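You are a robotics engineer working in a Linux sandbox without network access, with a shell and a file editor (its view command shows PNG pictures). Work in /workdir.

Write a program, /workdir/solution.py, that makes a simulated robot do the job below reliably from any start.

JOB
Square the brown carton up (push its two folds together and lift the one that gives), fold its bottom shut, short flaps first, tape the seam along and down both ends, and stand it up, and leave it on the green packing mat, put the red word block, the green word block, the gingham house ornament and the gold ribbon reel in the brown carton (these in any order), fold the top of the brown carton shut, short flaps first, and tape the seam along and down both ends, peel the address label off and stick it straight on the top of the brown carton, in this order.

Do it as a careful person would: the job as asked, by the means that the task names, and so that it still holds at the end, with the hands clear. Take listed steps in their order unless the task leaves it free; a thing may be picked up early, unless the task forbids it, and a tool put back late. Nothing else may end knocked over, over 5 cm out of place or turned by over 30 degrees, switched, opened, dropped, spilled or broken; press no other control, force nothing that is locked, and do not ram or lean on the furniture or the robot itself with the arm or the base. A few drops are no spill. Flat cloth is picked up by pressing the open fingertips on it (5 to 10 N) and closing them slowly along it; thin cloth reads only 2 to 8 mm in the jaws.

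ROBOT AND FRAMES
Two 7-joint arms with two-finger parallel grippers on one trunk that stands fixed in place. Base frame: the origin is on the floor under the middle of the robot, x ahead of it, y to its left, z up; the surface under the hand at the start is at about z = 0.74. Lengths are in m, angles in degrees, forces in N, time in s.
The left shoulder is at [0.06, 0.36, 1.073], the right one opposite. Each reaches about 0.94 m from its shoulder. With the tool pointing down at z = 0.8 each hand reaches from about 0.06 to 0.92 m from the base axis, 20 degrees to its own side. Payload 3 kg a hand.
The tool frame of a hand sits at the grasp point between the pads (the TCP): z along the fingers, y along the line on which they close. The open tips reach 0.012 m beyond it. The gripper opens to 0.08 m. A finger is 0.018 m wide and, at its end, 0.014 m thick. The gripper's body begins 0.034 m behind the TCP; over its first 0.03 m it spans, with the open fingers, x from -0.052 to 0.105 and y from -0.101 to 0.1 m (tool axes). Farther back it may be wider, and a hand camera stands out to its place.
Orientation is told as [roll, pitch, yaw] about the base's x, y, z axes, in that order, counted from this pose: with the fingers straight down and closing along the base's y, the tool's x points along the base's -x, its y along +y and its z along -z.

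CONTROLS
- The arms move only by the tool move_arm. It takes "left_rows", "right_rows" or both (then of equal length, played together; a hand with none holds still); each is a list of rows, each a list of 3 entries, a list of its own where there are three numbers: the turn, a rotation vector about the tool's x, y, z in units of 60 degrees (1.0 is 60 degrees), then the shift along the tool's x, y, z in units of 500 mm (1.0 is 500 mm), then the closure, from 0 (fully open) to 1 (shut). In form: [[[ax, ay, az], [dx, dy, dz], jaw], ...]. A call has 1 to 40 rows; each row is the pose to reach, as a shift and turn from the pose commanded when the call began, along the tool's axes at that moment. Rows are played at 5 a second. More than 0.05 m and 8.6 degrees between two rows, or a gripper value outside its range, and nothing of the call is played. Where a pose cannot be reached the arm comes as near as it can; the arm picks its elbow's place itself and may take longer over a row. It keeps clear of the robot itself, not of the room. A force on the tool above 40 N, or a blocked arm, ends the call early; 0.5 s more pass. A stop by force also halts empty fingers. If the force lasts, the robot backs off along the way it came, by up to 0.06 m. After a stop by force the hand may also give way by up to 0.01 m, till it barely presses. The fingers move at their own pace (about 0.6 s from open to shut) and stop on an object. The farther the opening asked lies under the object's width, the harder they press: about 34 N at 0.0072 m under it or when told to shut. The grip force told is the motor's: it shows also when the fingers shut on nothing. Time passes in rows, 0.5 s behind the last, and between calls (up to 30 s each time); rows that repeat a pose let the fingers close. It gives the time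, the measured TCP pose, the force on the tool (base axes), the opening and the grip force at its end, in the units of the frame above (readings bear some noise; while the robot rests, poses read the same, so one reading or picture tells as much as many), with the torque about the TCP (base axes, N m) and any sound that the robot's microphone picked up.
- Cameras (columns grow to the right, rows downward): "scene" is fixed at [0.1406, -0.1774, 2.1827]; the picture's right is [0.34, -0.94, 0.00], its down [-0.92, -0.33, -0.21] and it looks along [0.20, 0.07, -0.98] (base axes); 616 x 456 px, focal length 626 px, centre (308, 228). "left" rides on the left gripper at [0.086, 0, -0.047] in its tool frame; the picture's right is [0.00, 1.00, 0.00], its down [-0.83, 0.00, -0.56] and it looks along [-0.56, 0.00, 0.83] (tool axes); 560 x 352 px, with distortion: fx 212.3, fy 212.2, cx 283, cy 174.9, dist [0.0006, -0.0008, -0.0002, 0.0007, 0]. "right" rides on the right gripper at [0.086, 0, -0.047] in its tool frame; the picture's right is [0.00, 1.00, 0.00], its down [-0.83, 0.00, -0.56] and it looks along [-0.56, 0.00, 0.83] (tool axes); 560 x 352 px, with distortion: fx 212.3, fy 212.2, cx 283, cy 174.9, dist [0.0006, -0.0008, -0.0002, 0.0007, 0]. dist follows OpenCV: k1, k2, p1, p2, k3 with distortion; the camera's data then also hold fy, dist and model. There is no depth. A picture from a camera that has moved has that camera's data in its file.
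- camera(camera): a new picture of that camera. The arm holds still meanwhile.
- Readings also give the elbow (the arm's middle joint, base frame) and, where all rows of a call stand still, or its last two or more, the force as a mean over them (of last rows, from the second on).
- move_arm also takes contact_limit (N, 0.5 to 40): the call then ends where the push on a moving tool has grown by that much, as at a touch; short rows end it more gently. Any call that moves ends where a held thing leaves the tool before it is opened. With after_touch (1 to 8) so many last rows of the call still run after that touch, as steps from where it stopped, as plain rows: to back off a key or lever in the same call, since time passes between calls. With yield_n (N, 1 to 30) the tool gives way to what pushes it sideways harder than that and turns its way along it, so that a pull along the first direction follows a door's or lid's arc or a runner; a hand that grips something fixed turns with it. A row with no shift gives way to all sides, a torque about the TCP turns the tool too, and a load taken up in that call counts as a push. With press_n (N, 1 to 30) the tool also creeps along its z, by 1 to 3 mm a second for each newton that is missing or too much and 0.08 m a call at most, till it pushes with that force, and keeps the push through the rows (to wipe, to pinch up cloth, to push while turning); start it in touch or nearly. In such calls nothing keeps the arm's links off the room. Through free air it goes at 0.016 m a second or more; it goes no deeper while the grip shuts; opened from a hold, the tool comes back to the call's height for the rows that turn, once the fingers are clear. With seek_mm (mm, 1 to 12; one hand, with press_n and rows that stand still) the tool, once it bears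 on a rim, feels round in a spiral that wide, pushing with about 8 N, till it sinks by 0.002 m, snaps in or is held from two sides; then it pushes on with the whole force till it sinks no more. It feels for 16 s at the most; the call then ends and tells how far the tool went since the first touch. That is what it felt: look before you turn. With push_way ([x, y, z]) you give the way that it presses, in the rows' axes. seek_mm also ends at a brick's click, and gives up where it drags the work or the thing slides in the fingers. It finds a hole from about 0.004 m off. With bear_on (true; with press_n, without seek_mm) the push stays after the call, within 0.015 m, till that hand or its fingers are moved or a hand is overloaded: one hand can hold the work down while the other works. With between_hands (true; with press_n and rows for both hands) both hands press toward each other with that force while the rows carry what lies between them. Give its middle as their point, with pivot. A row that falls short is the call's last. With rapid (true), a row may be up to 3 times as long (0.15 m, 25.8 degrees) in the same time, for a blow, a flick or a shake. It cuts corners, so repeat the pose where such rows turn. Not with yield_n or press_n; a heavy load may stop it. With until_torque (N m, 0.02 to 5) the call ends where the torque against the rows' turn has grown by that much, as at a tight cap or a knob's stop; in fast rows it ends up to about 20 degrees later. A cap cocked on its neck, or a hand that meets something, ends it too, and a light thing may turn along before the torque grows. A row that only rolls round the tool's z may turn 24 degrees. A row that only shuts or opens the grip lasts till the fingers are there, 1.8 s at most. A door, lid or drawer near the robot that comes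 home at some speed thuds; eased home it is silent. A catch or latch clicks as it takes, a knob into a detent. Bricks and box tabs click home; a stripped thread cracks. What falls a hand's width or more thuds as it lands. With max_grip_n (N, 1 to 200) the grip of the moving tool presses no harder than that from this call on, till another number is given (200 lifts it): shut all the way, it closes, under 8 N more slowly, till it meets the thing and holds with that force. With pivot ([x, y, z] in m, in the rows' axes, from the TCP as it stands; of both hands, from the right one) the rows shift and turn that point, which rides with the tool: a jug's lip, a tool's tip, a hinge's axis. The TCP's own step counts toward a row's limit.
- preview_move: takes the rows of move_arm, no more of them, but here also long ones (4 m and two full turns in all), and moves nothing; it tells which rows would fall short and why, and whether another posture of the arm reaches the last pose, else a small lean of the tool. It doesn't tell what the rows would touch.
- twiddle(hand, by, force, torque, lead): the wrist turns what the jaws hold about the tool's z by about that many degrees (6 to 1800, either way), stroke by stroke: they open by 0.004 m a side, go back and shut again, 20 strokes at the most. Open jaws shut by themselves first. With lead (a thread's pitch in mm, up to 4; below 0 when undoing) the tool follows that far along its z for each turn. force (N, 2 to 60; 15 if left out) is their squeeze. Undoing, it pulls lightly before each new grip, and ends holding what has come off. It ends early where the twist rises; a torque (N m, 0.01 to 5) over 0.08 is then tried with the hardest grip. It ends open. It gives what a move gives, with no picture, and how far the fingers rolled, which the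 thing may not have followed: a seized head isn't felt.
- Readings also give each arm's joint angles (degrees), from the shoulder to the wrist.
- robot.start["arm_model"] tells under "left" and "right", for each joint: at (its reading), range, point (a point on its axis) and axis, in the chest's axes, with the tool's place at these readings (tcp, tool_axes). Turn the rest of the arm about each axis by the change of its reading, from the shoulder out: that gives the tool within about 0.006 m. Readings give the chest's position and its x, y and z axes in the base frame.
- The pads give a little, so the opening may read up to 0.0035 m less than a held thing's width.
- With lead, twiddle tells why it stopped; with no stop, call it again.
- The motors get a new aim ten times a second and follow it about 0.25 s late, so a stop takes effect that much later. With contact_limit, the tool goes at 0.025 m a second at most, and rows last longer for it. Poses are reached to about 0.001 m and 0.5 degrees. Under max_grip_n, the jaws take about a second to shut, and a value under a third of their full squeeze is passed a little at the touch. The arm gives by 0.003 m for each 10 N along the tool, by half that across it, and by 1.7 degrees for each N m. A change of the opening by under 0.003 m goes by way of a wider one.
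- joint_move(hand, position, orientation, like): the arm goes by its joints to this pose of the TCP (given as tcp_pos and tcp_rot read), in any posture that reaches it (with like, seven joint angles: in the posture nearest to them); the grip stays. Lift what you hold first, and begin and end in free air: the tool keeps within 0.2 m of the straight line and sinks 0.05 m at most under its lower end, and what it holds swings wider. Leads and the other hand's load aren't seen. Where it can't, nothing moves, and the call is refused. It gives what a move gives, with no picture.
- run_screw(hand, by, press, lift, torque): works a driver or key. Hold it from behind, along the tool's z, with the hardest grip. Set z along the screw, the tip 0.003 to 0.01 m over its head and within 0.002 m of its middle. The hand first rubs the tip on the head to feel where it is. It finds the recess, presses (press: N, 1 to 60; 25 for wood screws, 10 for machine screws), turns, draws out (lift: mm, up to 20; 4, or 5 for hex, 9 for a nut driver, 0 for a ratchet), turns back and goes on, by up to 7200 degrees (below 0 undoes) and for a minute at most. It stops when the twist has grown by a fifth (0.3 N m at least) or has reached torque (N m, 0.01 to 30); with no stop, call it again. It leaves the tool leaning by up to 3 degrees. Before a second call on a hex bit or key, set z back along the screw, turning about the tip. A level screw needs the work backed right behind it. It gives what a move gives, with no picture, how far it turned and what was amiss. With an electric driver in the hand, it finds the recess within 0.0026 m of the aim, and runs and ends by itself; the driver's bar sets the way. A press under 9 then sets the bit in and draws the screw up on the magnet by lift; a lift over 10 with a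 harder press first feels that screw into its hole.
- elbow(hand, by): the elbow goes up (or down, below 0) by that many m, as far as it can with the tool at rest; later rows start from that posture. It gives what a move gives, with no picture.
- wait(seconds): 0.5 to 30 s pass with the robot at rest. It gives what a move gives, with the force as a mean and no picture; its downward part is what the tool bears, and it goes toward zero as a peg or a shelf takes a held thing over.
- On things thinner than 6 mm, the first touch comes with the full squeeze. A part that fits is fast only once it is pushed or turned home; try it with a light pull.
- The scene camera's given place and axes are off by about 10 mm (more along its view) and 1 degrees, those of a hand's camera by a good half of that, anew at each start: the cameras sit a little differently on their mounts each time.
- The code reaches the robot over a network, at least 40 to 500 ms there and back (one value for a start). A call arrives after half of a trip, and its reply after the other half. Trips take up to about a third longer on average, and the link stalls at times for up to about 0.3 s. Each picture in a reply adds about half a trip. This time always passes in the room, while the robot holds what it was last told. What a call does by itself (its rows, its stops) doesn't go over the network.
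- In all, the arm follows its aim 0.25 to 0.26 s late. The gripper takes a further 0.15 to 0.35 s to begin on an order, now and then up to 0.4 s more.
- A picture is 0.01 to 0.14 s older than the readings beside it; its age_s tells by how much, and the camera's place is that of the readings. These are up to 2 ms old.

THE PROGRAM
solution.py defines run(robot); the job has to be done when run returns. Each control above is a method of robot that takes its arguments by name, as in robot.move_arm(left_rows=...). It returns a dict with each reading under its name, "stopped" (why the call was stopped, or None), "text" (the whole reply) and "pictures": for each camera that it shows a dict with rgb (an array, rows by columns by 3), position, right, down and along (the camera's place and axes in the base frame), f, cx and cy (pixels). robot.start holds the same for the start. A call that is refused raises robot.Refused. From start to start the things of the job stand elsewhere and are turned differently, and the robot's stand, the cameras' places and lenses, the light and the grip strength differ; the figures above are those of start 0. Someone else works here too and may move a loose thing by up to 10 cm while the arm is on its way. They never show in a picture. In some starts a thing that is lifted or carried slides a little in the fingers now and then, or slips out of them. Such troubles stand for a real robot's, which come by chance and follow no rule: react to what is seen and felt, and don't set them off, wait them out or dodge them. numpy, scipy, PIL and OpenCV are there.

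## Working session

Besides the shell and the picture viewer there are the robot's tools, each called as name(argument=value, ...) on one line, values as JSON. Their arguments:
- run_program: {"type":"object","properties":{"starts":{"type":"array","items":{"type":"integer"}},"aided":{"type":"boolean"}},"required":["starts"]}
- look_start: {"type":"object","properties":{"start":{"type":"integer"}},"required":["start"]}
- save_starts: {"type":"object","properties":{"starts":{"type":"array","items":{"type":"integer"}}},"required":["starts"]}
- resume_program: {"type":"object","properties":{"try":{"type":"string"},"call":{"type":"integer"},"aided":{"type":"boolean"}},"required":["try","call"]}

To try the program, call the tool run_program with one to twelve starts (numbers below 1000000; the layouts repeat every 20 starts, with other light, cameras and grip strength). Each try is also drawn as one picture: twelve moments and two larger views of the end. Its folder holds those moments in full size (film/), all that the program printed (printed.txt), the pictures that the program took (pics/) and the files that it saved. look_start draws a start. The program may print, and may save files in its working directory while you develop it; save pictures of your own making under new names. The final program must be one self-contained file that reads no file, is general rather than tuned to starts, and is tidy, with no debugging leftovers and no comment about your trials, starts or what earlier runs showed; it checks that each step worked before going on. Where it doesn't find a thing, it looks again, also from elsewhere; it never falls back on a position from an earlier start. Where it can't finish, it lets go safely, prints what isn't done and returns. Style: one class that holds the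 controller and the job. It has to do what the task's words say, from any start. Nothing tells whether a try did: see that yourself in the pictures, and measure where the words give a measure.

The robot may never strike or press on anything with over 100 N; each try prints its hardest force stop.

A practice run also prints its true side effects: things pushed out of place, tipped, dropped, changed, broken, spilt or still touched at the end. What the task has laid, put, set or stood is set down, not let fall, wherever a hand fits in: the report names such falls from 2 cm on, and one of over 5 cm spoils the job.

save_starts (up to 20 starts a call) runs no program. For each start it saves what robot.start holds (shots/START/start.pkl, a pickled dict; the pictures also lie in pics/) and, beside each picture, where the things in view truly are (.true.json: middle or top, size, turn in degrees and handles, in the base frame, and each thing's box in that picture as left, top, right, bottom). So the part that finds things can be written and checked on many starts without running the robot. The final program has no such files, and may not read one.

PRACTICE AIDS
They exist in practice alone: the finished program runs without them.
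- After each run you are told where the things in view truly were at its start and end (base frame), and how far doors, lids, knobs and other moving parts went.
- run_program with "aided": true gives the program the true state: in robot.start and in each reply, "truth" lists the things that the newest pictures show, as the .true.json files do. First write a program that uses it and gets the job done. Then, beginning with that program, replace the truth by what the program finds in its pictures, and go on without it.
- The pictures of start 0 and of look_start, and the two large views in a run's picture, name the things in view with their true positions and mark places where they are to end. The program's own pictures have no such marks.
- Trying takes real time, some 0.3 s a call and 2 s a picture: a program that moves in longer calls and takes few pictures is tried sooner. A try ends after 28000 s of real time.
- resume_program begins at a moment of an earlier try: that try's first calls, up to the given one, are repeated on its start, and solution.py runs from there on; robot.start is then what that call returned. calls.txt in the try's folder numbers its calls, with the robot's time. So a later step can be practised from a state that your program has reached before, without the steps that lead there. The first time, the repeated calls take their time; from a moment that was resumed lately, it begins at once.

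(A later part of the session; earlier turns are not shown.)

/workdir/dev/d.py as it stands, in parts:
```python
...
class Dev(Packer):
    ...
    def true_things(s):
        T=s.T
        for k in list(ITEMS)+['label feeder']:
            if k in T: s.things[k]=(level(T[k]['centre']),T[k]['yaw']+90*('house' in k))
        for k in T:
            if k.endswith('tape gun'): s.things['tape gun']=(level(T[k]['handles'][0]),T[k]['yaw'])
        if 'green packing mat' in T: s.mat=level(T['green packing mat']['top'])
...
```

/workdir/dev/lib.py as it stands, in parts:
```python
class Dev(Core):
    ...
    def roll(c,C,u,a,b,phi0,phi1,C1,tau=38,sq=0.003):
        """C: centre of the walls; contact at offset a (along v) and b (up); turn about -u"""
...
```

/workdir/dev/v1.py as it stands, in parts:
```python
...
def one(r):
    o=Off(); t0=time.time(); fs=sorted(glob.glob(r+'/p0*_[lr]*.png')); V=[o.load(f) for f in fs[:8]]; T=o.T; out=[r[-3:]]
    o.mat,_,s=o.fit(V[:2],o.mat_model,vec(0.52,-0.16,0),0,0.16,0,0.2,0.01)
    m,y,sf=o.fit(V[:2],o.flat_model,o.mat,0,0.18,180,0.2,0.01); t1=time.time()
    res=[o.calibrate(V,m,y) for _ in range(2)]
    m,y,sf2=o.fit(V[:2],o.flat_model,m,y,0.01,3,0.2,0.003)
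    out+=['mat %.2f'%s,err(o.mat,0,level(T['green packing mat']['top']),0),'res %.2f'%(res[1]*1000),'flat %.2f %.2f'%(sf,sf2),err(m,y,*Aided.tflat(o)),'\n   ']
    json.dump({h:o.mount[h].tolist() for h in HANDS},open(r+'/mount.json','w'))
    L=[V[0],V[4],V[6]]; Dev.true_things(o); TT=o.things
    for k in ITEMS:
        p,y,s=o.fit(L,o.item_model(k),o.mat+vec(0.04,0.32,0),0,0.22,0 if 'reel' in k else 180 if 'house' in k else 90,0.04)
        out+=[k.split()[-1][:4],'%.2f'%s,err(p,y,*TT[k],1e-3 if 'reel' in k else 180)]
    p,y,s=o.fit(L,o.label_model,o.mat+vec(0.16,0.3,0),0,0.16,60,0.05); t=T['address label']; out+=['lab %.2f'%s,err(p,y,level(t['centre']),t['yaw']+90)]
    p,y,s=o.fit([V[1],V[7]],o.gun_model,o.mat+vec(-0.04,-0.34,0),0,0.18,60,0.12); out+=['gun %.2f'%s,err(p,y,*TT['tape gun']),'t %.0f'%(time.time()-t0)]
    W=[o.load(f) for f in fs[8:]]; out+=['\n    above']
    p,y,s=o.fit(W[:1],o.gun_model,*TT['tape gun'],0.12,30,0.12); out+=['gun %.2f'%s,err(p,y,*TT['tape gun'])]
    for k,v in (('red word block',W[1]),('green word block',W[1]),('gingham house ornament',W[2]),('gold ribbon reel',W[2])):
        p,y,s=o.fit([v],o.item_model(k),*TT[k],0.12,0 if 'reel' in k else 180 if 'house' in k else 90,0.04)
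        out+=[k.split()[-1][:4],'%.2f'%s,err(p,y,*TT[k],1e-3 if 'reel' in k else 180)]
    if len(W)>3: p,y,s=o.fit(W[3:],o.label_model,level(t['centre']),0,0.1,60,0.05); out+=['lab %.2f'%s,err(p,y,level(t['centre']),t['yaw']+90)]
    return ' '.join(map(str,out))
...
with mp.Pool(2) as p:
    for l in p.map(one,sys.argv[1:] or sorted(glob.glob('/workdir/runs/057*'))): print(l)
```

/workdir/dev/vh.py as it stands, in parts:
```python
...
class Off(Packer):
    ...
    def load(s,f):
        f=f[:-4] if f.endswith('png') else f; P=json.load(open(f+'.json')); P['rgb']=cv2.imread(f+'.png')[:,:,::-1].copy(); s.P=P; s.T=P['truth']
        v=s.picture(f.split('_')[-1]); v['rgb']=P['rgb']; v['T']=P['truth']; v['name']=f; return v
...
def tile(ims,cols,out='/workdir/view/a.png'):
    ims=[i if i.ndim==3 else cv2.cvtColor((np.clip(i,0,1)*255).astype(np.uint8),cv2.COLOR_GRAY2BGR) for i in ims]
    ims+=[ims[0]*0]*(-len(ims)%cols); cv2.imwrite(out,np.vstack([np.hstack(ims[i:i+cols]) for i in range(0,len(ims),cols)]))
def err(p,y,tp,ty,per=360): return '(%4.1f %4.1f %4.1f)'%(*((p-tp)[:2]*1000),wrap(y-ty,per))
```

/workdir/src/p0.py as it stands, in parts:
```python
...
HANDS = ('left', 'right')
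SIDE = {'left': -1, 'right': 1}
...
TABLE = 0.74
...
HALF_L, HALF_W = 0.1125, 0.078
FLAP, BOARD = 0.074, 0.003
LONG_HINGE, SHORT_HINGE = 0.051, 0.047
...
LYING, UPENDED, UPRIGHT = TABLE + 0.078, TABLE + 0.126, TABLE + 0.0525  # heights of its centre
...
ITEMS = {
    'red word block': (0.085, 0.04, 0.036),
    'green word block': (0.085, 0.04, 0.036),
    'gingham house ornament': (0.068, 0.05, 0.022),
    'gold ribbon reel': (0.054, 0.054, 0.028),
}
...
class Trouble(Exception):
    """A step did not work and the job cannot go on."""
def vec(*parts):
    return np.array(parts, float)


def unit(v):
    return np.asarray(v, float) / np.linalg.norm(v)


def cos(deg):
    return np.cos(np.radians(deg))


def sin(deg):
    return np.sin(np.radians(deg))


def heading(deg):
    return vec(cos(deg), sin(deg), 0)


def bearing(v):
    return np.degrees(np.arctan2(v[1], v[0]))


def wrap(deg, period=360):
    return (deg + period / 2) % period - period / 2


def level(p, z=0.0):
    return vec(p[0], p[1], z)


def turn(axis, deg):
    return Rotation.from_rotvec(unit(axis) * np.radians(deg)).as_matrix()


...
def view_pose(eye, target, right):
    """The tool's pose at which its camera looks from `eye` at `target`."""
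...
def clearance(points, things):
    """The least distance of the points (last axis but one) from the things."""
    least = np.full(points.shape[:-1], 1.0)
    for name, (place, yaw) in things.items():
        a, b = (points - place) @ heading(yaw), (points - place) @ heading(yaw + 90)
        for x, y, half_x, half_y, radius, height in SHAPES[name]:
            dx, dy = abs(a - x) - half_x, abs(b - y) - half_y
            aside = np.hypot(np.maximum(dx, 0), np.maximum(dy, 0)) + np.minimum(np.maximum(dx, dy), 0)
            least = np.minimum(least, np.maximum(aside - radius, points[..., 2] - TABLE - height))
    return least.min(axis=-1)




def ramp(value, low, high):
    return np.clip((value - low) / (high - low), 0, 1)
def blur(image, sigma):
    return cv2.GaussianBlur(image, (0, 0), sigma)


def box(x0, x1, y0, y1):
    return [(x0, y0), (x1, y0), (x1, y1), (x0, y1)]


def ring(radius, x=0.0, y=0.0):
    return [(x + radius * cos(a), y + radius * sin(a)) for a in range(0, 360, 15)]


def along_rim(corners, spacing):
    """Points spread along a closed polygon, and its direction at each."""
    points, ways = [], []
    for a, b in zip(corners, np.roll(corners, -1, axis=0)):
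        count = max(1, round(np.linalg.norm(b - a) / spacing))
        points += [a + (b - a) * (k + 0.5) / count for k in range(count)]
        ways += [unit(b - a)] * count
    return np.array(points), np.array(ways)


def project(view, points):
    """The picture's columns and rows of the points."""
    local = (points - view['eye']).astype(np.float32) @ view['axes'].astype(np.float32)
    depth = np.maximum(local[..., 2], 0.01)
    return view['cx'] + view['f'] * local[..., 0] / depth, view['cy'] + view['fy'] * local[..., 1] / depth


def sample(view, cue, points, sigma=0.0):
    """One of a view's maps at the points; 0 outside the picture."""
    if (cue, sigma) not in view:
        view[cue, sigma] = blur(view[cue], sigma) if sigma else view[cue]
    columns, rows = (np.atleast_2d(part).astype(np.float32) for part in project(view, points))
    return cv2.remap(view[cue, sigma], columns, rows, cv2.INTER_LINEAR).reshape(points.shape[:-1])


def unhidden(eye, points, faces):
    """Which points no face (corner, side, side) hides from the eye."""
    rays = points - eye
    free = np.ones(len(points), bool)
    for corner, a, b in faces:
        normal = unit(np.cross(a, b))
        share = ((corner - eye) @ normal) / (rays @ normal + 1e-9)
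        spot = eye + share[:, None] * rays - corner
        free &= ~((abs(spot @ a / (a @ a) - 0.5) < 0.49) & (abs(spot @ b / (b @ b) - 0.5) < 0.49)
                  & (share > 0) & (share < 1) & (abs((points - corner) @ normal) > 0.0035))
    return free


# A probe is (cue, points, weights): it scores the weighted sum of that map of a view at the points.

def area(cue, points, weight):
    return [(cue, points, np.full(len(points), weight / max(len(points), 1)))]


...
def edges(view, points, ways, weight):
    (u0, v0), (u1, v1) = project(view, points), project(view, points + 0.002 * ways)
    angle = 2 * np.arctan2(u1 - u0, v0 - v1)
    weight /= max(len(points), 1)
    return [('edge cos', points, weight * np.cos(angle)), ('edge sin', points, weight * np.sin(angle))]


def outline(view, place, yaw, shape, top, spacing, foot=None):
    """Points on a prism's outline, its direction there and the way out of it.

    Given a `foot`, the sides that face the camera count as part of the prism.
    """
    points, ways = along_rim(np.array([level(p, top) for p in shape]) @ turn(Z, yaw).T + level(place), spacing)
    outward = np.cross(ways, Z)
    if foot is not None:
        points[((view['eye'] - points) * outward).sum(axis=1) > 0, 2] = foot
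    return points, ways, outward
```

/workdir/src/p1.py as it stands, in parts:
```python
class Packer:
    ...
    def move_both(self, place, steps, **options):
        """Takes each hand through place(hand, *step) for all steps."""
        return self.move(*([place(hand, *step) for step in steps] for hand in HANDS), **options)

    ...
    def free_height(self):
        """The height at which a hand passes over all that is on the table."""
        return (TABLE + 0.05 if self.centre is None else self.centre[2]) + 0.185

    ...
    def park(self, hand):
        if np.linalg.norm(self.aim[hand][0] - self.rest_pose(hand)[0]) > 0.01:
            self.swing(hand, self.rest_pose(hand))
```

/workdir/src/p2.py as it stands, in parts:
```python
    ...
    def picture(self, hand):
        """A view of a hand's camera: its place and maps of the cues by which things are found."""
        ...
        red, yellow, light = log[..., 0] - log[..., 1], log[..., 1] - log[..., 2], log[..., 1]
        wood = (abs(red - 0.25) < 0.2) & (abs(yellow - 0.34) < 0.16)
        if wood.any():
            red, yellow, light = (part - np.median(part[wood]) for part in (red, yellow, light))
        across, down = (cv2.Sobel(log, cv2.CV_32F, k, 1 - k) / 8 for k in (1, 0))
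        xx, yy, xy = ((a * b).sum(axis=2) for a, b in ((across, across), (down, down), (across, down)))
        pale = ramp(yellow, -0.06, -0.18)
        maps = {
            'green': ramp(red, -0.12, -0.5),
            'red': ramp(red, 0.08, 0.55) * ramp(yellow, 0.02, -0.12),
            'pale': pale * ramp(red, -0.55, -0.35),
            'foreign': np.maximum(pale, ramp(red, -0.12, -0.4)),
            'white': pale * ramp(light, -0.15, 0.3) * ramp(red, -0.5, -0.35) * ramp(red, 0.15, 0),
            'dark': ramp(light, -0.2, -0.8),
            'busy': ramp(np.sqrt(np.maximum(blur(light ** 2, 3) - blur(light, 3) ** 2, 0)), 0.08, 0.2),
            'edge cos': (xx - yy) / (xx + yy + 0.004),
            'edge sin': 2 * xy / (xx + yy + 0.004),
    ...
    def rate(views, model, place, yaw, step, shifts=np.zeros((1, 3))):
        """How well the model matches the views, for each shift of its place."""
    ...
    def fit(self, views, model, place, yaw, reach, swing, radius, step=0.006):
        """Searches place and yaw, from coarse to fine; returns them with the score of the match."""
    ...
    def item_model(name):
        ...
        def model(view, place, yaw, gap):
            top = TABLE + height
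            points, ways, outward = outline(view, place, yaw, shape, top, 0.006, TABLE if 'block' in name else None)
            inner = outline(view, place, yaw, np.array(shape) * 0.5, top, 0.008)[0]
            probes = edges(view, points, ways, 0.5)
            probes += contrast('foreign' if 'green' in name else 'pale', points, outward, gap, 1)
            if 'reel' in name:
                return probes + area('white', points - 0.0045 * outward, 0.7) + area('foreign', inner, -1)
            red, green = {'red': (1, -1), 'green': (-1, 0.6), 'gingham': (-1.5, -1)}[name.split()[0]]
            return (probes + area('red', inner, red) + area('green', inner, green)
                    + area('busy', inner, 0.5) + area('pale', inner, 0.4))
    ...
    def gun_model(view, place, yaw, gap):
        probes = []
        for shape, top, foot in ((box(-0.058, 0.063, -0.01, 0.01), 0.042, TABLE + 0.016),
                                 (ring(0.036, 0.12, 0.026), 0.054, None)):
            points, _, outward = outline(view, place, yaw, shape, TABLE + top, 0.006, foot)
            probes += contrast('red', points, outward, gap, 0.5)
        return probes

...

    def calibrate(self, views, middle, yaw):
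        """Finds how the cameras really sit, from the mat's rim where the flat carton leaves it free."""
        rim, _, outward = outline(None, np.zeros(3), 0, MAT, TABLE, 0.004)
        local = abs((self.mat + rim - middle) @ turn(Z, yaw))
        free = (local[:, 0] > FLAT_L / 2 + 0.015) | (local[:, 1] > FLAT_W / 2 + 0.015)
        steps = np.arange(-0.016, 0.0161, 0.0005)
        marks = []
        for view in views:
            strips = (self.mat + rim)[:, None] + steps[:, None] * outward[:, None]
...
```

View /workdir/view/a.png

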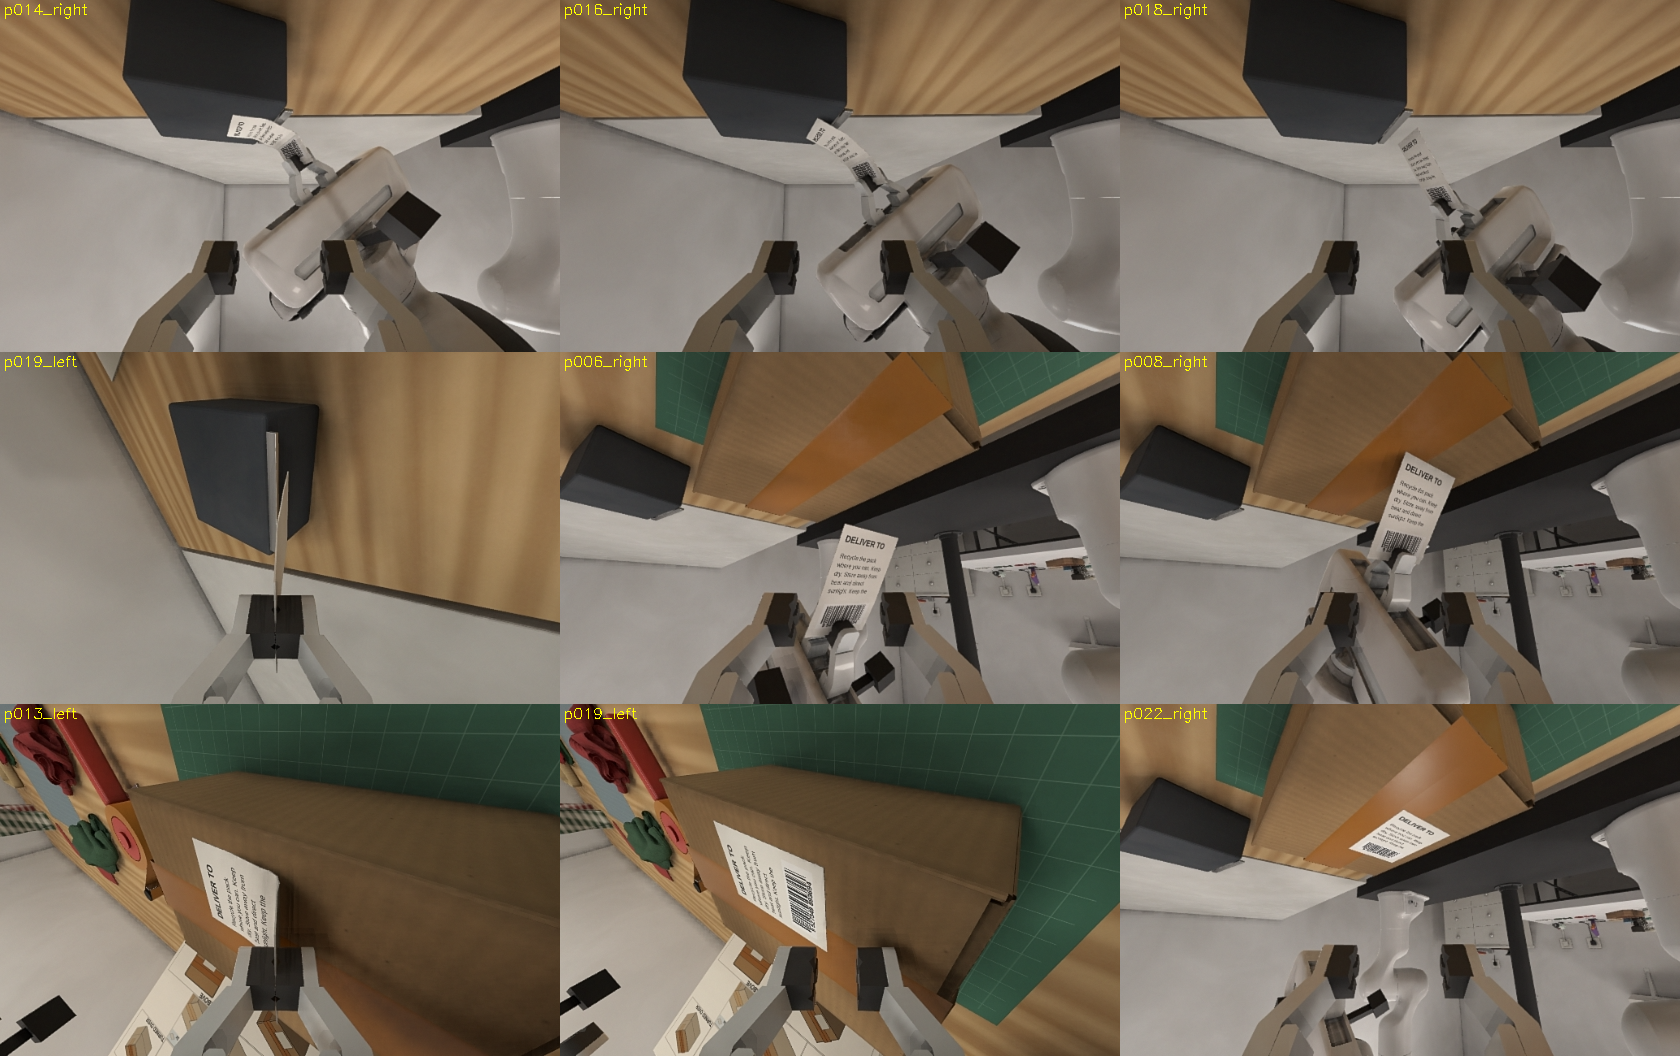

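```bash
cd /workdir; cut -c1-170 runs/052_start0/log.txt | head -70; sed -n '/^def gunrel/,$p' runs/051_start0/solution.py | tail -n +5
```

```text
#4 gun pre handle [-39.8,0.1,-0.8] centre [53.4,17.4,-0.5] 0 0.056 0.200
#5 gun post handle [-40.,0.,-1.1] centre [53.3,17.2,-0.6] 0 0.022 33.900
#7 gun up handle [-40.5,-0.1,-0.4] centre [53.7,16.8,-0.6] 0 0.022 33.900
#22  ! heard: rip
#25  ! heard: snap, rip
#26  ! heard: rip
#27  ! heard: rip
#28 roller -0.2 -0.1 -0.5 0.5 1.7 2.9 3.8 4.1 5.1 4.8 5.2 5.0 5.7 bbf=90 btf=90 bw=90 ftf=90 rbf=89 rtf=94 rw=89 [-4,42,24,78,45,89,56]
#28   offset 0.117 0.022
#36  ! heard: rip
#37  ! heard: rip
#41  ! heard: rip
#43  ! heard: rip
#46  ! heard: rip
#47  ! heard: rip
#50 roller 0.3 0.1 0.2 0.1 0.2 1.5 6.3 9.1 4.0 5.8 7.4 4.5 6.6 7.3 5.2 6.6 8.0 5.2 4.6 6.7 7.8 bbf=90 btf=90 bw=90 ftf=90 rbf=89 rtf=94 rw=89 [-1,46,20,71,41,102,82]
#50   offset 0.005 0.022
#55  ! heard: rip
#57  ! heard: rip
#59  ! heard: rip
#62  ! heard: rip
#64  ! heard: rip
#67  ! heard: rip
#70 roller 7.7 7.7 9.3 10.0 8.3 9.8 4.8 7.1 8.7 9.6 8.3 4.0 6.1 7.1 5.2 7.2 5.5 7.0 bbf=90 btf=90 bw=90 ftf=90 ltf=93 rtf=94 rw=89 [-26,-8,7,156,55,96,-32]
#70   offset 0.007 0.022
#81  ! heard: rip
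#83  ! heard: rip
#86  ! heard: rip
#87  ! heard: snap, rip
#88 roller 0.1 0.0 -0.1 0.3 -0.0 1.8 3.9 5.3 6.0 4.6 5.8 5.6 4.7 5.8 btf=90 bw=90 ftf=90 lbf=89 ltf=93 lw=89 rtf=94 [-27,11,3,156,52,88,-59]
#88   offset 0.118 0.022
#89  ! heard: snap
#93 taped t=1297 L [0.,0.2,0.1] R [0.1,0.,-4.] btf=90 bw=90 ftf=90 lbf=89 ltf=93 lw=89 rtf=94
#93 gun after handle [-39.9,0.5,-0.6] centre [53.9,17.5,-0.8] 90 0.022 33.700
#98 gun pre handle [-38.9,0.4,-0.6] centre [53.9,17.1,-1.1] 0 0.022 34.000
#99 gun post handle [-39.4,0.1,-0.1] centre [53.9,17.7,0.2] 0 0.056 0.100
#103 true [0.548,-0.126,0.792] -143.931 off [0.808,-0.567,0.] spread 1.9 bbf=90 btf=90 bw=90 ftf=90 ltf=93 lw=89 rtf=94 rw=89
#118 true [0.497,-0.165,0.792] -90.000 off [0.7,0.4,0.] spread 1.0 bbf=90 btf=90 bw=90 ftf=90 ltf=93 lw=89 rtf=94 rw=89
#120 LABEL t=1355 L [0.2,-0.2,-0.] R [0.2,-0.1,-0.1] btf=90 ltf=93 lw=89 rtf=94 rw=89
#120 END t=1355
```

```bash
cd /workdir; diff <(sed -n '/def take_gun/,/def return_gun/p' runs/052_start0/solution.py) <(sed -n '/def take_gun/,/def return_gun/p' src/p5.py); grep -n "^ROLLER\|^GUN_GRIP" runs/052_start0/solution.py; python3 - <<'E'
import json,glob
import numpy as np
for s in range(20):
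    T={}
    for f in glob.glob(f'shots/{s}/**/*.true.json',recursive=True):
        d=json.load(open(f)); d=d.get('things',d) if isinstance(d,dict) else d
        for t in d: T[t['name']]=t
    m=np.array(T['green packing mat']['top'][:2]) if 'green packing mat' in T else None
    o=[]
    for k in ('red word block','green word block','gingham house ornament','gold ribbon reel','address label'):
        if k in T: o.append('%s(%.2f %.2f %d)'%(k[:3],T[k]['centre'][0],T[k]['centre'][1]-m[1],T[k]['yaw']))
    g=[t for k,t in T.items() if k.endswith('tape gun')]
    print(s,m,*o,*[ (np.round(t['handles'][0][0],2),np.round(t['handles'][0][1]-m[1],2),t['yaw']) for t in g])
E
```

```text
29:ROLLER = np.array([0.2415, -0.0305, 0.0])
30:GUN_GRIP, GUN_TILT, GUN_HEIGHT = 0.045, 25, TABLE + 0.029
0 [ 0.466 -0.185] red(0.48 0.38 6) gre(0.36 0.47 -130) gin(0.38 0.22 -166) gol(0.38 0.34 53) add(0.61 0.33 -110) (np.float64(0.41), np.float64(-0.39), 24.0)
1 [ 0.466 -0.185] red(0.34 0.27 -98) gre(0.34 0.39 87) gin(0.51 0.22 -8) gol(0.44 0.36 -46) add(0.63 0.31 -73) (np.float64(0.4), np.float64(-0.29), -8.0)
2 [ 0.516 -0.135] red(0.38 0.28 21) gre(0.40 0.39 -101) gin(0.52 0.29 92) gol(0.53 0.38 137) add(0.65 0.26 -86) (np.float64(0.5), np.float64(-0.33), -3.0)
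3 [ 0.516 -0.235] red(0.42 0.28 -64) gre(0.41 0.39 -90) gin(0.52 0.29 -126) gol(0.54 0.39 -126) add(0.72 0.27 -75)
4 [ 0.566 -0.185] red(0.46 0.25 -95) gre(0.45 0.39 51) gin(0.60 0.23 140) gol(0.57 0.36 41) add(0.66 0.35 -90)
5 [ 0.466 -0.135] red(0.51 0.40 0) gre(0.33 0.44 72) gin(0.53 0.32 36) gol(0.35 0.32 -24) add(0.68 0.26 -60)
6 [ 0.466 -0.185] red(0.39 0.25 -143) gre(0.34 0.36 46) gin(0.50 0.30 -48) gol(0.51 0.40 -178) add(0.63 0.29 -59) (np.float64(0.42), np.float64(-0.3), -10.0)
7 [ 0.466 -0.085] red(0.36 0.25 104) gre(0.34 0.45 61) gin(0.48 0.22 5) gol(0.43 0.36 76) add(0.58 0.31 -94)
8 [ 0.516 -0.085] red(0.40 0.28 143) gre(0.40 0.46 133) gin(0.50 0.25 4) gol(0.51 0.39 -47) add(0.70 0.30 -126) (np.float64(0.52), np.float64(-0.35), 21.0)
9 [ 0.516 -0.085] red(0.44 0.22 -152) gre(0.45 0.47 58) gin(0.55 0.40 -9) gol(0.39 0.35 -7) add(0.69 0.31 -82) (np.float64(0.43), np.float64(-0.26), 3.0)
10 [ 0.566 -0.185] red(0.47 0.28 58) gre(0.48 0.40 165) gin(0.59 0.25 74) gol(0.60 0.34 19) add(0.73 0.33 -93) (np.float64(0.5), np.float64(-0.39), 17.0)
11 [ 0.566 -0.185] red(0.44 0.28 170) gre(0.43 0.36 -26) gin(0.45 0.18 96) gol(0.65 0.42 -152) add(0.68 0.30 -90)
12 [ 0.566 -0.085] red(0.45 0.29 51) gre(0.48 0.39 -30) gin(0.59 0.29 52) gol(0.59 0.38 102) add(0.70 0.31 -75) (np.float64(0.5), np.float64(-0.31), -20.0)
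13 [ 0.466 -0.185] red(0.33 0.25 151) gre(0.52 0.40 91) gin(0.49 0.29 121) gol(0.33 0.38 -35) add(0.58 0.30 -90)
14 [ 0.466 -0.135] red(0.32 0.28 -96) gre(0.55 0.43 -4) gin(0.42 0.27 53) gol(0.35 0.40 -70) add(0.58 0.30 -90)
15 [ 0.466 -0.135] red(0.48 0.46 70) gre(0.34 0.33 -73) gin(0.48 0.27 -130) gol(0.48 0.36 -108) add(0.58 0.30 -90)
16 [ 0.466 -0.235] red(0.38 0.22 -105) gre(0.36 0.35 46) gin(0.50 0.31 40) gol(0.48 0.40 -68) add(0.67 0.26 -71) (np.float64(0.46), np.float64(-0.32), -5.0)
17 [ 0.466 -0.135] red(0.34 0.22 -18) gre(0.55 0.42 180) gin(0.50 0.28 -41) gol(0.38 0.35 -145) add(0.67 0.28 -106)
18 [ 0.466 -0.185] red(0.36 0.23 42) gre(0.36 0.37 -128) gin(0.45 0.24 6) gol(0.45 0.38 -109) add(0.55 0.28 -79) (np.float64(0.43), np.float64(-0.32), -10.0)
19 [ 0.566 -0.185] red(0.72 0.41 -134) gre(0.47 0.29 -170) gin(0.48 0.39 -34) gol(0.57 0.29 13) add(0.70 0.25 -85)
```

```bash
cd /workdir; cp -r src src_bak5; python3 - <<'E'
import re
p=open('src/p0.py').read()
p=p.replace('''    return least.min(axis=-1)




def ramp''','''    return least.min(axis=-1)


def ramp''')
p=p.replace('''def along_rim(corners, spacing):
    """Points spread along a closed polygon, and its direction at each."""
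    points, ways = [], []
    for a, b in zip(corners, np.roll(corners, -1, axis=0)):
        count = max(1, round(np.linalg.norm(b - a) / spacing))
        points += [a + (b - a) * (k + 0.5) / count for k in range(count)]
        ways += [unit(b - a)] * count
    return np.array(points), np.array(ways)
''','''def along_rims(polygons, spacing):
    """Points spread along the sides of closed polygons, and the sides' direction at each."""
    starts = polygons.reshape(-1, 3)
    sides = np.roll(polygons, -1, axis=-2).reshape(-1, 3) - starts
    lengths = np.linalg.norm(sides, axis=1)
    counts = np.maximum(np.round(lengths / spacing), 1).astype(int)
    side = np.repeat(np.arange(len(sides)), counts)
    share = (np.arange(len(side)) - (np.cumsum(counts) - counts)[side] + 0.5) / counts[side]
    return starts[side] + sides[side] * share[:, None], (sides / lengths[:, None])[side]
''')
p=p.replace('along_rim(np.array','along_rims(np.array')
a=p.index('def unhidden'); b=p.index('# A probe is')
p=p[:a]+'''def unhidden(eye, points, faces):
    """Which points none of the rectangular faces hides from the eye."""
    corner, a, b = faces[:, 0], faces[:, 1] - faces[:, 0], faces[:, 3] - faces[:, 0]
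    normal = np.cross(a, b)
    bases = np.linalg.inv(np.stack([a, b, normal / np.linalg.norm(normal, axis=1, keepdims=True)], axis=1))
    near, far = (eye - corner)[:, None] @ bases, (points - corner[:, None]) @ bases
    behind = (near[..., 2] * far[..., 2] < 0) & (abs(far[..., 2]) > 0.004)
    spots = near + (far - near) * near[..., 2:] / (near[..., 2:] - far[..., 2:] + 1e-12)
    return ~(behind & (abs(spots[..., :2] - 0.5) < 0.505).all(axis=2)).any(axis=0)


def reframed(view, source, target):
    """The view as it would be if the camera had moved along with a pose from `source` to `target`."""
    T = target[1] @ source[1].T
    return {**view, 'eye': target[0] + T @ (view['eye'] - source[0]), 'axes': T @ view['axes']}


'''+p[b:]
open('src/p0.py','w').write(p)

p=open('src/p2.py').read()
p=p.replace('''box(-0.058, 0.063, -0.01, 0.01), 0.042, TABLE + 0.016),
                                 (ring(0.036, 0.12, 0.026), 0.054, None)):''','''box(-0.048, 0.073, -0.01, 0.01), 0.042, TABLE + 0.016),
                                 (ring(0.036, 0.13, 0.026), 0.054, None)):''')
p=p.replace('''    def calibrate(self''','''    def carton_faces(self, flaps):
        """The corners of the carton's walls and flaps, in its own frame, its working end up."""
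        faces = []
        for (long, hand), angle in flaps.items():
            inward, along = -SIDE[hand] * (Y if long else X), (X if long else Y)
            half, out, hinge = (HALF_L, HALF_W, LONG_HINGE) if long else (HALF_W, HALF_L, SHORT_HINGE)
            foot, middle = (Z * z - inward * (out - BOARD / 2) for z in (-self.depth, hinge))
            tip = middle + FLAP * (Z * cos(angle) + inward * sin(angle))
            for a, b, reach in ((foot, middle, half - 0.001), (middle, tip, half - (0.003 if long else 0.006))):
                faces.append([a - along * reach, a + along * reach, b + along * reach, b - along * reach])
        if self.depth < 0.1:
            faces.append([(x, y, -self.depth) for x, y in box(-HALF_L, HALF_L, -HALF_W, HALF_W)])
        return np.array(faces) @ turn(X, -90 if self.centre[2] == LYING else 0).T + Z * self.centre[2]

    def carton_model(self, flaps):
        shape = self.carton_faces(flaps)

        def model(view, place, yaw, gap):
            faces = shape @ turn(Z, yaw).T + level(place)
            points, ways = along_rims(faces, 0.01)
            inner = along_rims(0.8 * faces + 0.2 * faces.mean(axis=1, keepdims=True), 0.02)[0]
            free = unhidden(view['eye'], points, faces)
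            inner = inner[unhidden(view['eye'], inner, faces)]
            return edges(view, points[free], ways[free], free.sum() / 250) + area('foreign', inner, -0.7)
        return model

    def calibrate(self''')
p+='''
    def look(self, hand, eye, target):
        self.swing(hand, view_pose(eye, target, Y))
        return self.picture(hand)

    def survey(self):
        """Looks over the table with both hands, calibrates their cameras and finds all things."""
        def around(hand, yaw, x, y, z):
            out = -SIDE[hand] * Y
            return view_pose(self.mat + X * x + out * y + Z * (TABLE + z),
                             self.mat + X * 0.02 + out * (y - 0.11) + Z * TABLE, heading(90 + SIDE[hand] * yaw))

        for hand, y in zip(HANDS, (0.09, -0.37)):
            self.swing(hand, view_pose(vec(0.42, y, 1.2), vec(0.53, 0.85 * y - 0.02, TABLE), Y))
        views = [self.picture(hand) for hand in HANDS]
        self.mat, _, score = self.fit(views, self.mat_model, vec(0.52, -0.16, 0), 0, 0.16, 0, 0.2, 0.01)
        if score < 0.08:
            raise Trouble('the packing mat is not seen')
        flat = self.fit(views, self.flat_model, self.mat, 0, 0.18, 180, 0.2, 0.01)[:2]
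        for step in ((70, -0.02, 0.27, 0.36), (0, -0.12, 0.19, 0.34), (-70, 0.04, 0.2, 0.38)):
            self.move_both(around, [step])
            views += [self.picture(hand) for hand in HANDS]
        if min(self.calibrate(views, *flat) for _ in range(2)) > 0.001:
            raise Trouble('the views of the packing mat do not agree')
        for hand in HANDS:
            self.park(hand)
        self.find('tape gun', self.mat + vec(-0.04, -0.34, 0), views[1::6])
        for name in ('label feeder', *ITEMS):
            self.find(name, self.mat + vec(0.1, 0.32, 0), views[0::2])

    def match(self, name, views, near, reach):
        """Notes where a thing is near a place, if the views show it there; tells whether they do."""
        least = {'tape gun': 0.45, 'label feeder': 0.95, 'green word block': 1.25}.get(name, 1.2)
        if name == 'tape gun':
            place, yaw, score = self.fit(views, self.gun_model, near, 0, reach, 70, 0.12)
        elif name == 'label feeder':
            place, yaw, score = self.fit(views, self.label_model, near, 0, reach, 70, 0.05)
        else:
            swing = 0 if 'reel' in name else 180 if 'house' in name else 90
            place, yaw, score = self.fit(views, self.item_model(name), near, 0, reach, swing, 0.04)
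        if score > least:
            self.things[name] = place, yaw
        return score > least

    def find(self, name, near, views=()):
        """Finds a thing in the given views, else from over `near`, else from places around it."""
        if views and self.match(name, views, near, 0.26):
            return
        hand = 'right' if name == 'tape gun' else 'left'
        for x, y in ((0, 0), (-0.1, 0.06), (0.1, -0.06), (-0.1, -0.14), (0.1, 0.1), (0, -0.3)):
            target = level(near + vec(x + 0.07 * (hand == 'right'), -y * SIDE[hand], 0), TABLE)
            eye = vec(np.clip(target[0] - 0.03, 0.33, 0.55), target[1], max(TABLE + 0.32, self.free_height() + 0.06))
            if self.match(name, [self.look(hand, eye, target)], level(target), 0.2):
                return
        raise Trouble('the %s is not seen' % name)

    def stays(self, name, hand):
        """Looks again from where the hand is, and tells whether the thing is where it was."""
        place, yaw = self.things[name]
        return (self.match(name, [self.picture(hand)], place, 0.12)
                and np.linalg.norm(self.things[name][0] - place) < 0.012
                and (abs(wrap(self.things[name][1] - yaw, 180)) < 8 or 'reel' in name))

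    def look_at(self, target, attempt):
        """Views of a place from both hands; each further attempt is from elsewhere."""
        back, aside, up = ((0.12, 0.17, 0.24), (0.02, 0.2, 0.3), (0.16, 0.12, 0.32))[attempt]
        return [self.look(hand, target + vec(-back, -SIDE[hand] * aside, up), target) for hand in HANDS]

    def find_flat(self):
        for attempt in range(3):
            views = self.look_at(level(self.mat, TABLE + 0.04), attempt)
            middle, yaw, score = self.fit(views, self.flat_model, self.mat, 0, 0.2, 180, 0.2, 0.01)
            if score > 0.75:
                return middle, yaw
        raise Trouble('the flat carton is not seen')

    def fit_carton(self, views, reach, swing, spans):
        """The carton's place, yaw and flap angles that match the views best, and their score."""
        flaps = dict(self.flaps)
        place, yaw, score = self.fit(views, self.carton_model(flaps), level(self.centre), bearing(self.u),
                                     reach, swing, 0.13)
        for step in (0.004, 0.002):
            for flap in flaps:
                angles = self.flaps[flap] + np.arange(-spans[flap[0]], spans[flap[0]] + 1, step * 750)
                flaps[flap] = max(angles, key=lambda angle: self.rate(
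                    views, self.carton_model({**flaps, flap: angle}), place, yaw, step)[0])
            place, yaw, score = self.fit(views, self.carton_model(flaps), place, yaw, 2 * step, 400 * step, 0.13, step)
        return score, place, yaw, flaps

    def find_carton(self, long=9, short=9):
        """Finds the carton, with its long and short flaps within these angles of where they should be."""
        for attempt in range(3):
            views = self.look_at(self.centre + 0.05 * Z, attempt)
            score, place, yaw, flaps = max((self.fit_carton(views, reach, swing, {True: long, False: short})
                                            for reach, swing in ((0.012, 5), (0.12, 25))), key=lambda fit: fit[0])
            if score > 0.25:
                self.centre, self.u, self.flaps = level(place, self.centre[2]), heading(yaw), flaps
                return views
        raise Trouble('the carton is not seen as it should be')
'''
open('src/p2.py','w').write(p)
E
grep -n "label feeder" src/*.py
```

```text
src/p0.py:63:SHAPES['label feeder'] = [(0, 0, 0.06, 0.059, 0, 0.075), (0, -0.04, 0.03, 0.045, 0, 0.076)]
src/p2.py:203:        for name in ('label feeder', *ITEMS):
src/p2.py:208:        least = {'tape gun': 0.45, 'label feeder': 0.95, 'green word block': 1.25}.get(name, 1.2)
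src/p2.py:211:        elif name == 'label feeder':
```

```bash
cd /workdir; sed -i "s/^SHAPES\['label feeder'\].*/SHAPES['label feeder'] = [(0.038, 0, 0.059, 0.06, 0, 0.075), (0, 0, 0.045, 0.03, 0, 0.076)]/" src/p0.py; cat src/p[0-6].py dev/d.py > solution.py; cat > dev/v3.py <<'E'
from vh import *
for r in sorted(glob.glob('/workdir/runs/057*')):
    o=Off(); m=json.load(open(r+'/mount.json')); o.mount={h:np.array(m[h]) for h in m}
    fs=sorted(glob.glob(r+'/p0*_[lr]*.png')); v=o.load(fs[6]); T=json.load(open(fs[7][:-4]+'.json'))['truth']
    log=np.log(blur(v['rgb'].astype(np.float32),0.6)+6); red,yellow,light=log[...,0]-log[...,1],log[...,1]-log[...,2],log[...,1]
    wood=(abs(red-0.25)<0.2)&(abs(yellow-0.34)<0.16); W=[np.median(p[wood]) for p in (red,yellow,light)]
    v['r'],v['y'],v['l']=[(p-w).astype(np.float32) for p,w in zip((red,yellow,light),W)]
    out=[r[-2:],np.array(W)*100]
    g=T['green word block']; pts=vec(*g['centre'])+0.018*Z+np.array([(a,b,0) for a in np.linspace(-.035,.035,15) for b in np.linspace(-.014,.014,7)])@turn(Z,g['yaw']).T
    f=T['label feeder']; fp=level(f['centre'],0.81)+np.array([(a,b,0) for a in np.linspace(-.04,.04,9) for b in (0.02,0.035)])@turn(Z,f['yaw']).T
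    mp=vec(*T['green packing mat']['top'])+np.array([(a,b,0) for a in np.linspace(-.15,.15,9) for b in (0.19,0.18)])
    for n,P in (('blk',pts),('feed',fp),('mat',mp)):
        out+=[n]+[np.percentile(sample(v,c,P),[15,50,85]).round(2)*100 for c in 'ry']
    print(*[str(x).replace('.','') for x in out])
E
cd dev; python3 v3.py
```

```text
21 [ 181  326 4801] blk [-43 -28 -22] [-32 -15 -10] feed [-26 -25 -23] [-38 -37 -35] mat [-62 -61 -58] [-15 -15 -14]
23 [ 221  327 4859] blk [-21 -20 -19] [-32 -31 -31] feed [-24 -21 -21] [-38 -32 -32] mat [-61 -60 -53] [-15 -14 -13]
25 [ 265  31  4701] blk [-26 -23 -22] [-32 -31 -18] feed [-26 -25 -22] [-38 -37 -31] mat [-62 -16   0] [-14  -6   0]
26 [ 202  282 4791] blk [-42 -29 -20] [-29 -14  -9] feed [-26 -26 -24] [-39 -38 -36] mat [-63 -61  -0] [-15 -14  -0]
28 [ 167  293 4916] blk [-20 -20 -19] [-31 -30 -30] feed [-19 -18 -15] [-31 -30 -27] mat [-62 -62 -60] [-15 -14 -14]
29 [ 183  321 4876] blk [-22 -22   0] [-31 -29   0] feed [-26 -19 -15] [-37 -30 -25] mat [-59  -3   0] [-15  -5  -0]
31 [ 243  365 4882] blk [-42 -33 -20] [-22 -16 -11] feed [-24 -23 -22] [-38 -37 -36] mat [-59 -51  -5] [-21 -15  -3]
37 [ 189  272 4948] blk [-40 -21   0] [-17 -11   0] feed [-20 -18 -18] [-31 -31 -30] mat [-62 -60 -56] [-16 -14 -14]
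```

```bash
cd /workdir; python3 - <<'E'
p=open('src/p2.py').read()
p=p.replace("'green': ramp(red, -0.12, -0.5),","'green': ramp(red, -0.12, -0.5) * ramp(yellow - red, -0.02, 0.12),")
p=p.replace("'green': (-1, 0.6)","'green': (-1, 1.5)")
open('src/p2.py','w').write(p)
p=open('dev/d.py').read()
p=p.replace("""        for k in list(ITEMS)+['label feeder']:
            if k in T: s.things[k]=(level(T[k]['centre']),T[k]['yaw']+90*('house' in k))
""","""        for k in ITEMS:
            if k in T: s.things[k]=(level(T[k]['centre']),T[k]['yaw']+90*('house' in k))
        if 'address label' in T and 'label feeder' in T: s.things['label feeder']=(level(T['address label']['centre']),T['label feeder']['yaw']+90)
""")
open('dev/d.py','w').write(p)
E
cat src/p[0-6].py dev/d.py > solution.py; cat > dev/v4.py <<'E'
from vh import *
def one(r):
    o=Off(); m=json.load(open(r+'/mount.json')); o.mount={h:np.array(m[h]) for h in m}; t0=time.time()
    fs=sorted(glob.glob(r+'/p0*_[lr]*.png')); V=[o.load(f) for f in fs[:8]]; Dev.true_things(o); TT=dict(o.things); out=[r[-2:]]
    W=[o.load(f) for f in fs[8:]]
    fit=o.fit; S=[]
    def f(*a,**k): x=fit(*a,**k); S.append(x); return x
    o.fit=f
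    def rep(k): p,y,s=S[-1]; out.extend([k.split()[-1 if 'word' not in k else 0][:4],'%.2f'%s,err(p,y,*TT[k],1e-3 if 'reel' in k else 180)])
    o.match('tape gun',V[1::6],o.mat+vec(-0.04,-0.34,0),0.26); rep('tape gun')
    for k in ('label feeder',*ITEMS): o.match(k,V[0::2],o.mat+vec(0.1,0.32,0),0.26); rep(k)
    out+=['t%d'%(time.time()-t0),'\n  ']
    o.match('tape gun',W[:1],TT['tape gun'][0],0.2); rep('tape gun')
    for k,j in (('label feeder',3),('red word block',1),('green word block',1),('gingham house ornament',2),('gold ribbon reel',2)):
        if j<len(W): o.match(k,[W[j]],TT[k][0],0.2); rep(k)
    return ' '.join(map(str,out))
import multiprocessing as mp
with mp.Pool(2) as p:
    for l in p.map(one,sys.argv[1:] or sorted(glob.glob('/workdir/runs/057*'))): print(l)
E
cd dev; OMP_NUM_THREADS=1 python3 v4.py
```

```text
21 gun 0.64 (-0.7 -0.0  0.4) feed 1.27 ( 0.3  0.3 -0.2) red 2.31 ( 1.3 -0.3 -0.8) gree 2.16 ( 2.0 -0.7 -0.1) orna 1.84 ( 0.3 -1.3  0.1) reel 1.84 ( 1.3 -1.0  0.0) t25 
   gun 0.81 ( 0.7  0.7  0.0) feed 1.66 ( 0.7  2.0  0.6) red 2.64 ( 0.0  0.7 -0.4) gree 2.36 ( 0.7  0.0 -0.6) orna 1.99 ( 1.3  0.0 -0.8) reel 2.02 ( 2.0  0.0  0.0)
23 gun 0.43 (-4.3  2.3 -0.7) feed 1.25 ( 1.7  0.0 -0.5) red 2.23 ( 2.0 -1.0 -0.9) gree 2.16 ( 0.7  0.3 -2.1) orna 1.73 ( 0.3 -0.7 -1.2) reel 1.69 ( 3.0  0.3 -0.0) t24 
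   gun 0.81 (-0.7 -1.3 -0.4) red 2.55 ( 1.3  0.0 -0.9) gree 2.31 ( 1.3  9.3 -0.7) orna 1.87 ( 1.3  0.0 -0.3) reel 1.74 ( 2.7  0.7 -0.0)
25 gun 0.63 ( 0.3  1.0  0.7) feed 1.35 ( 0.0 -0.7 -0.2) red 2.34 ( 1.7 -1.3 -1.0) gree 2.03 (235.7 -259.0 -72.0) orna 1.98 ( 1.3 -2.0  0.1) reel 1.53 ( 1.7 -1.7 -0.0) t22 
   gun 0.84 ( 0.7  0.7  0.4) feed 1.66 ( 0.7  0.0 -0.2) red 2.71 ( 0.7 -0.7 -1.0) gree 1.10 (201.3 -121.3 54.5) orna 2.00 ( 1.3 -0.7 -0.9) reel 0.03 (181.3 -5.3 -0.0)
26 gun 0.59 ( 1.0 -1.0  0.8) feed 1.32 (-1.7 -3.7  0.3) red 2.41 ( 0.0 -2.7  0.2) gree 1.85 (71.7 -182.0 -12.6) orna 1.80 (-1.0 -4.0 -0.0) reel 1.74 ( 0.0 -5.0 -0.0) t23 
   gun 0.77 ( 0.7  0.7  0.8) feed 1.66 ( 0.7 -1.3  1.1) red 2.61 (-0.7 -0.7  0.2) gree 2.20 ( 1.3 -2.7  0.8) orna 1.94 ( 0.0 -1.3 -0.0) reel 1.84 ( 0.7 -2.7 -0.0)
28 gun 0.61 ( 0.0 -1.0  0.6) feed 1.22 ( 1.3 -1.3  0.1) red 2.15 ( 1.7 -0.3 -0.2) gree 2.08 ( 3.0  0.3 -0.7) orna 1.79 ( 2.0 -2.3 -0.4) reel 1.81 ( 2.3 -2.0  0.0) t23 
   gun 0.74 ( 0.7  0.0  0.3) feed 1.63 ( 1.3  0.0  0.1) red 2.63 ( 0.7  0.0 -0.2) gree 2.08 ( 1.3  0.7 -0.7) orna 1.93 ( 2.0 -1.3 -0.4) reel 1.93 ( 2.0 -0.7  0.0)
29 gun 0.69 ( 0.7 -0.0 -0.1) feed 1.14 ( 1.0  0.7 -0.4) red 2.26 ( 0.0  0.3  0.6) gree 1.96 (-13.3 -25.7 16.5) orna 1.66 ( 0.7 -0.3  0.2) reel 1.60 (-0.3  1.3 -0.0) t21 
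   gun 0.80 ( 2.0  0.0  0.2) feed 1.50 ( 1.3  2.7 -0.4) red 2.47 ( 0.7  2.0  0.6) gree 1.91 (-11.3 -24.0 18.4) orna 1.88 ( 1.3  0.7 -0.8) reel 0.10 (162.0 52.7 -0.0)
31 gun 0.53 ( 1.3 -2.0  0.7) feed 1.21 (-1.3  1.3  0.8) red 2.20 (-2.0  0.7  0.5) gree 2.10 (-1.3 -0.7 -0.7) orna 1.84 (-0.7 -0.7  1.2) reel 1.77 (-2.0  0.7 -0.0) t22 
   gun 0.74 ( 1.3 -0.7  0.7) red 2.66 (-1.3  1.3  0.5) gree 2.23 (-0.7  0.0  0.2) orna 2.01 (-0.7  0.7  0.2) reel 0.18 (-43.3 -6.0 -0.0)
37 gun 0.59 (-1.0  0.3  0.5) feed 1.28 ( 1.3  1.3 -0.8) red 2.19 ( 1.3  0.7 -1.1) gree 2.16 ( 4.0  3.3  1.0) orna 1.68 ( 1.7  0.7 -1.3) reel 1.74 ( 1.7  2.7 -0.0) t21 
   gun 0.77 ( 0.7  2.0  0.2) feed 1.62 ( 0.0  2.0 -0.8) red 2.45 ( 0.0  2.0 -1.1) gree 1.01 (-63.3 -167.3 53.5) orna 1.86 ( 0.7  2.0 -0.3) reel 1.14 ( 2.0  3.3 -0.0)
```

```bash
cd /workdir/dev; cat > v5.py <<'E'
from vh import *
ims=[]
for r in sorted(glob.glob('/workdir/runs/057*')):
    o=Off(); m=json.load(open(r+'/mount.json')); o.mount={h:np.array(m[h]) for h in m}
    fs=sorted(glob.glob(r+'/p0*_[lr]*.png')); o.load(fs[7]); g=o.T['green word block']
    for j in (0,2,9):
        v=o.load(fs[j]); c=vec(*g['centre']); k=(np.arange(200)-100)*0.001
        P=np.stack(np.broadcast_arrays(c[0]-k[:,None],c[1]-k[None,:],0.776),-1); a,b=project(v,P)
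        ims.append(cv2.remap(v['rgb'][:,:,::-1].copy(),a.astype(np.float32),b.astype(np.float32),cv2.INTER_CUBIC))
tile(ims,6)
E
python3 v5.py
```

```text
(no output)
```

View /workdir/view/a.png

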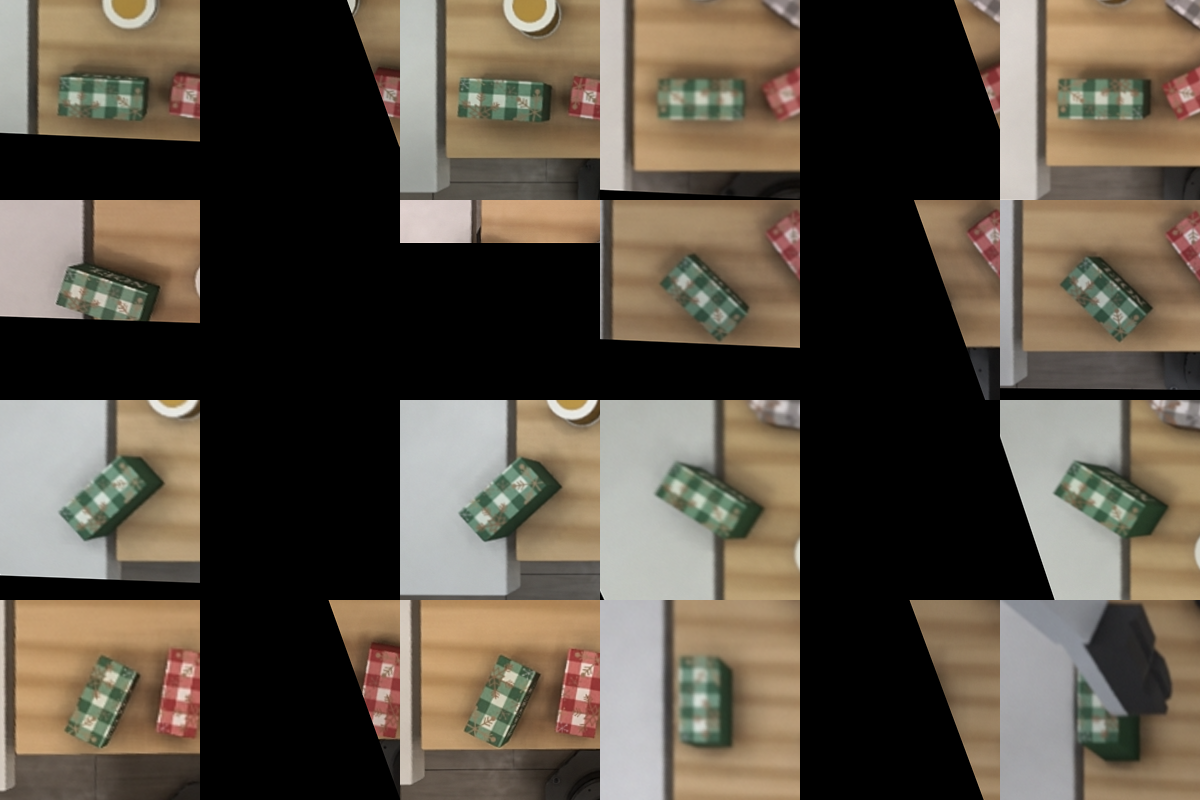

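```bash
cd /workdir/dev; cat > v5.py <<'E'
from vh import *
ims=[]
for r in ('21','23','26','31'):
    r='/workdir/runs/057_start'+r
    o=Off(); m=json.load(open(r+'/mount.json')); o.mount={h:np.array(m[h]) for h in m}
    fs=sorted(glob.glob(r+'/p0*_[lr]*.png')); v=o.load(fs[9])
    for n in ('green word block','red word block'):
        g=o.T[n]; P=np.stack(np.broadcast_arrays((np.arange(400)[None]-200)*0.00025,(np.arange(240)[:,None]-120)*0.00025,0.776),-1)@turn(Z,g['yaw']).T+level(g['centre']); a,b=project(v,P)
        im=cv2.remap(v['rgb'][:,:,::-1].copy(),a.astype(np.float32),b.astype(np.float32),cv2.INTER_CUBIC)
        for x in range(0,400,40): cv2.line(im,(x,0),(x,12),(255,0,0))
        for x in range(0,240,40): cv2.line(im,(0,x),(12,x),(255,0,0))
        ims.append(im)
tile(ims,4)
E
python3 v5.py
```

```text
(no output)
```

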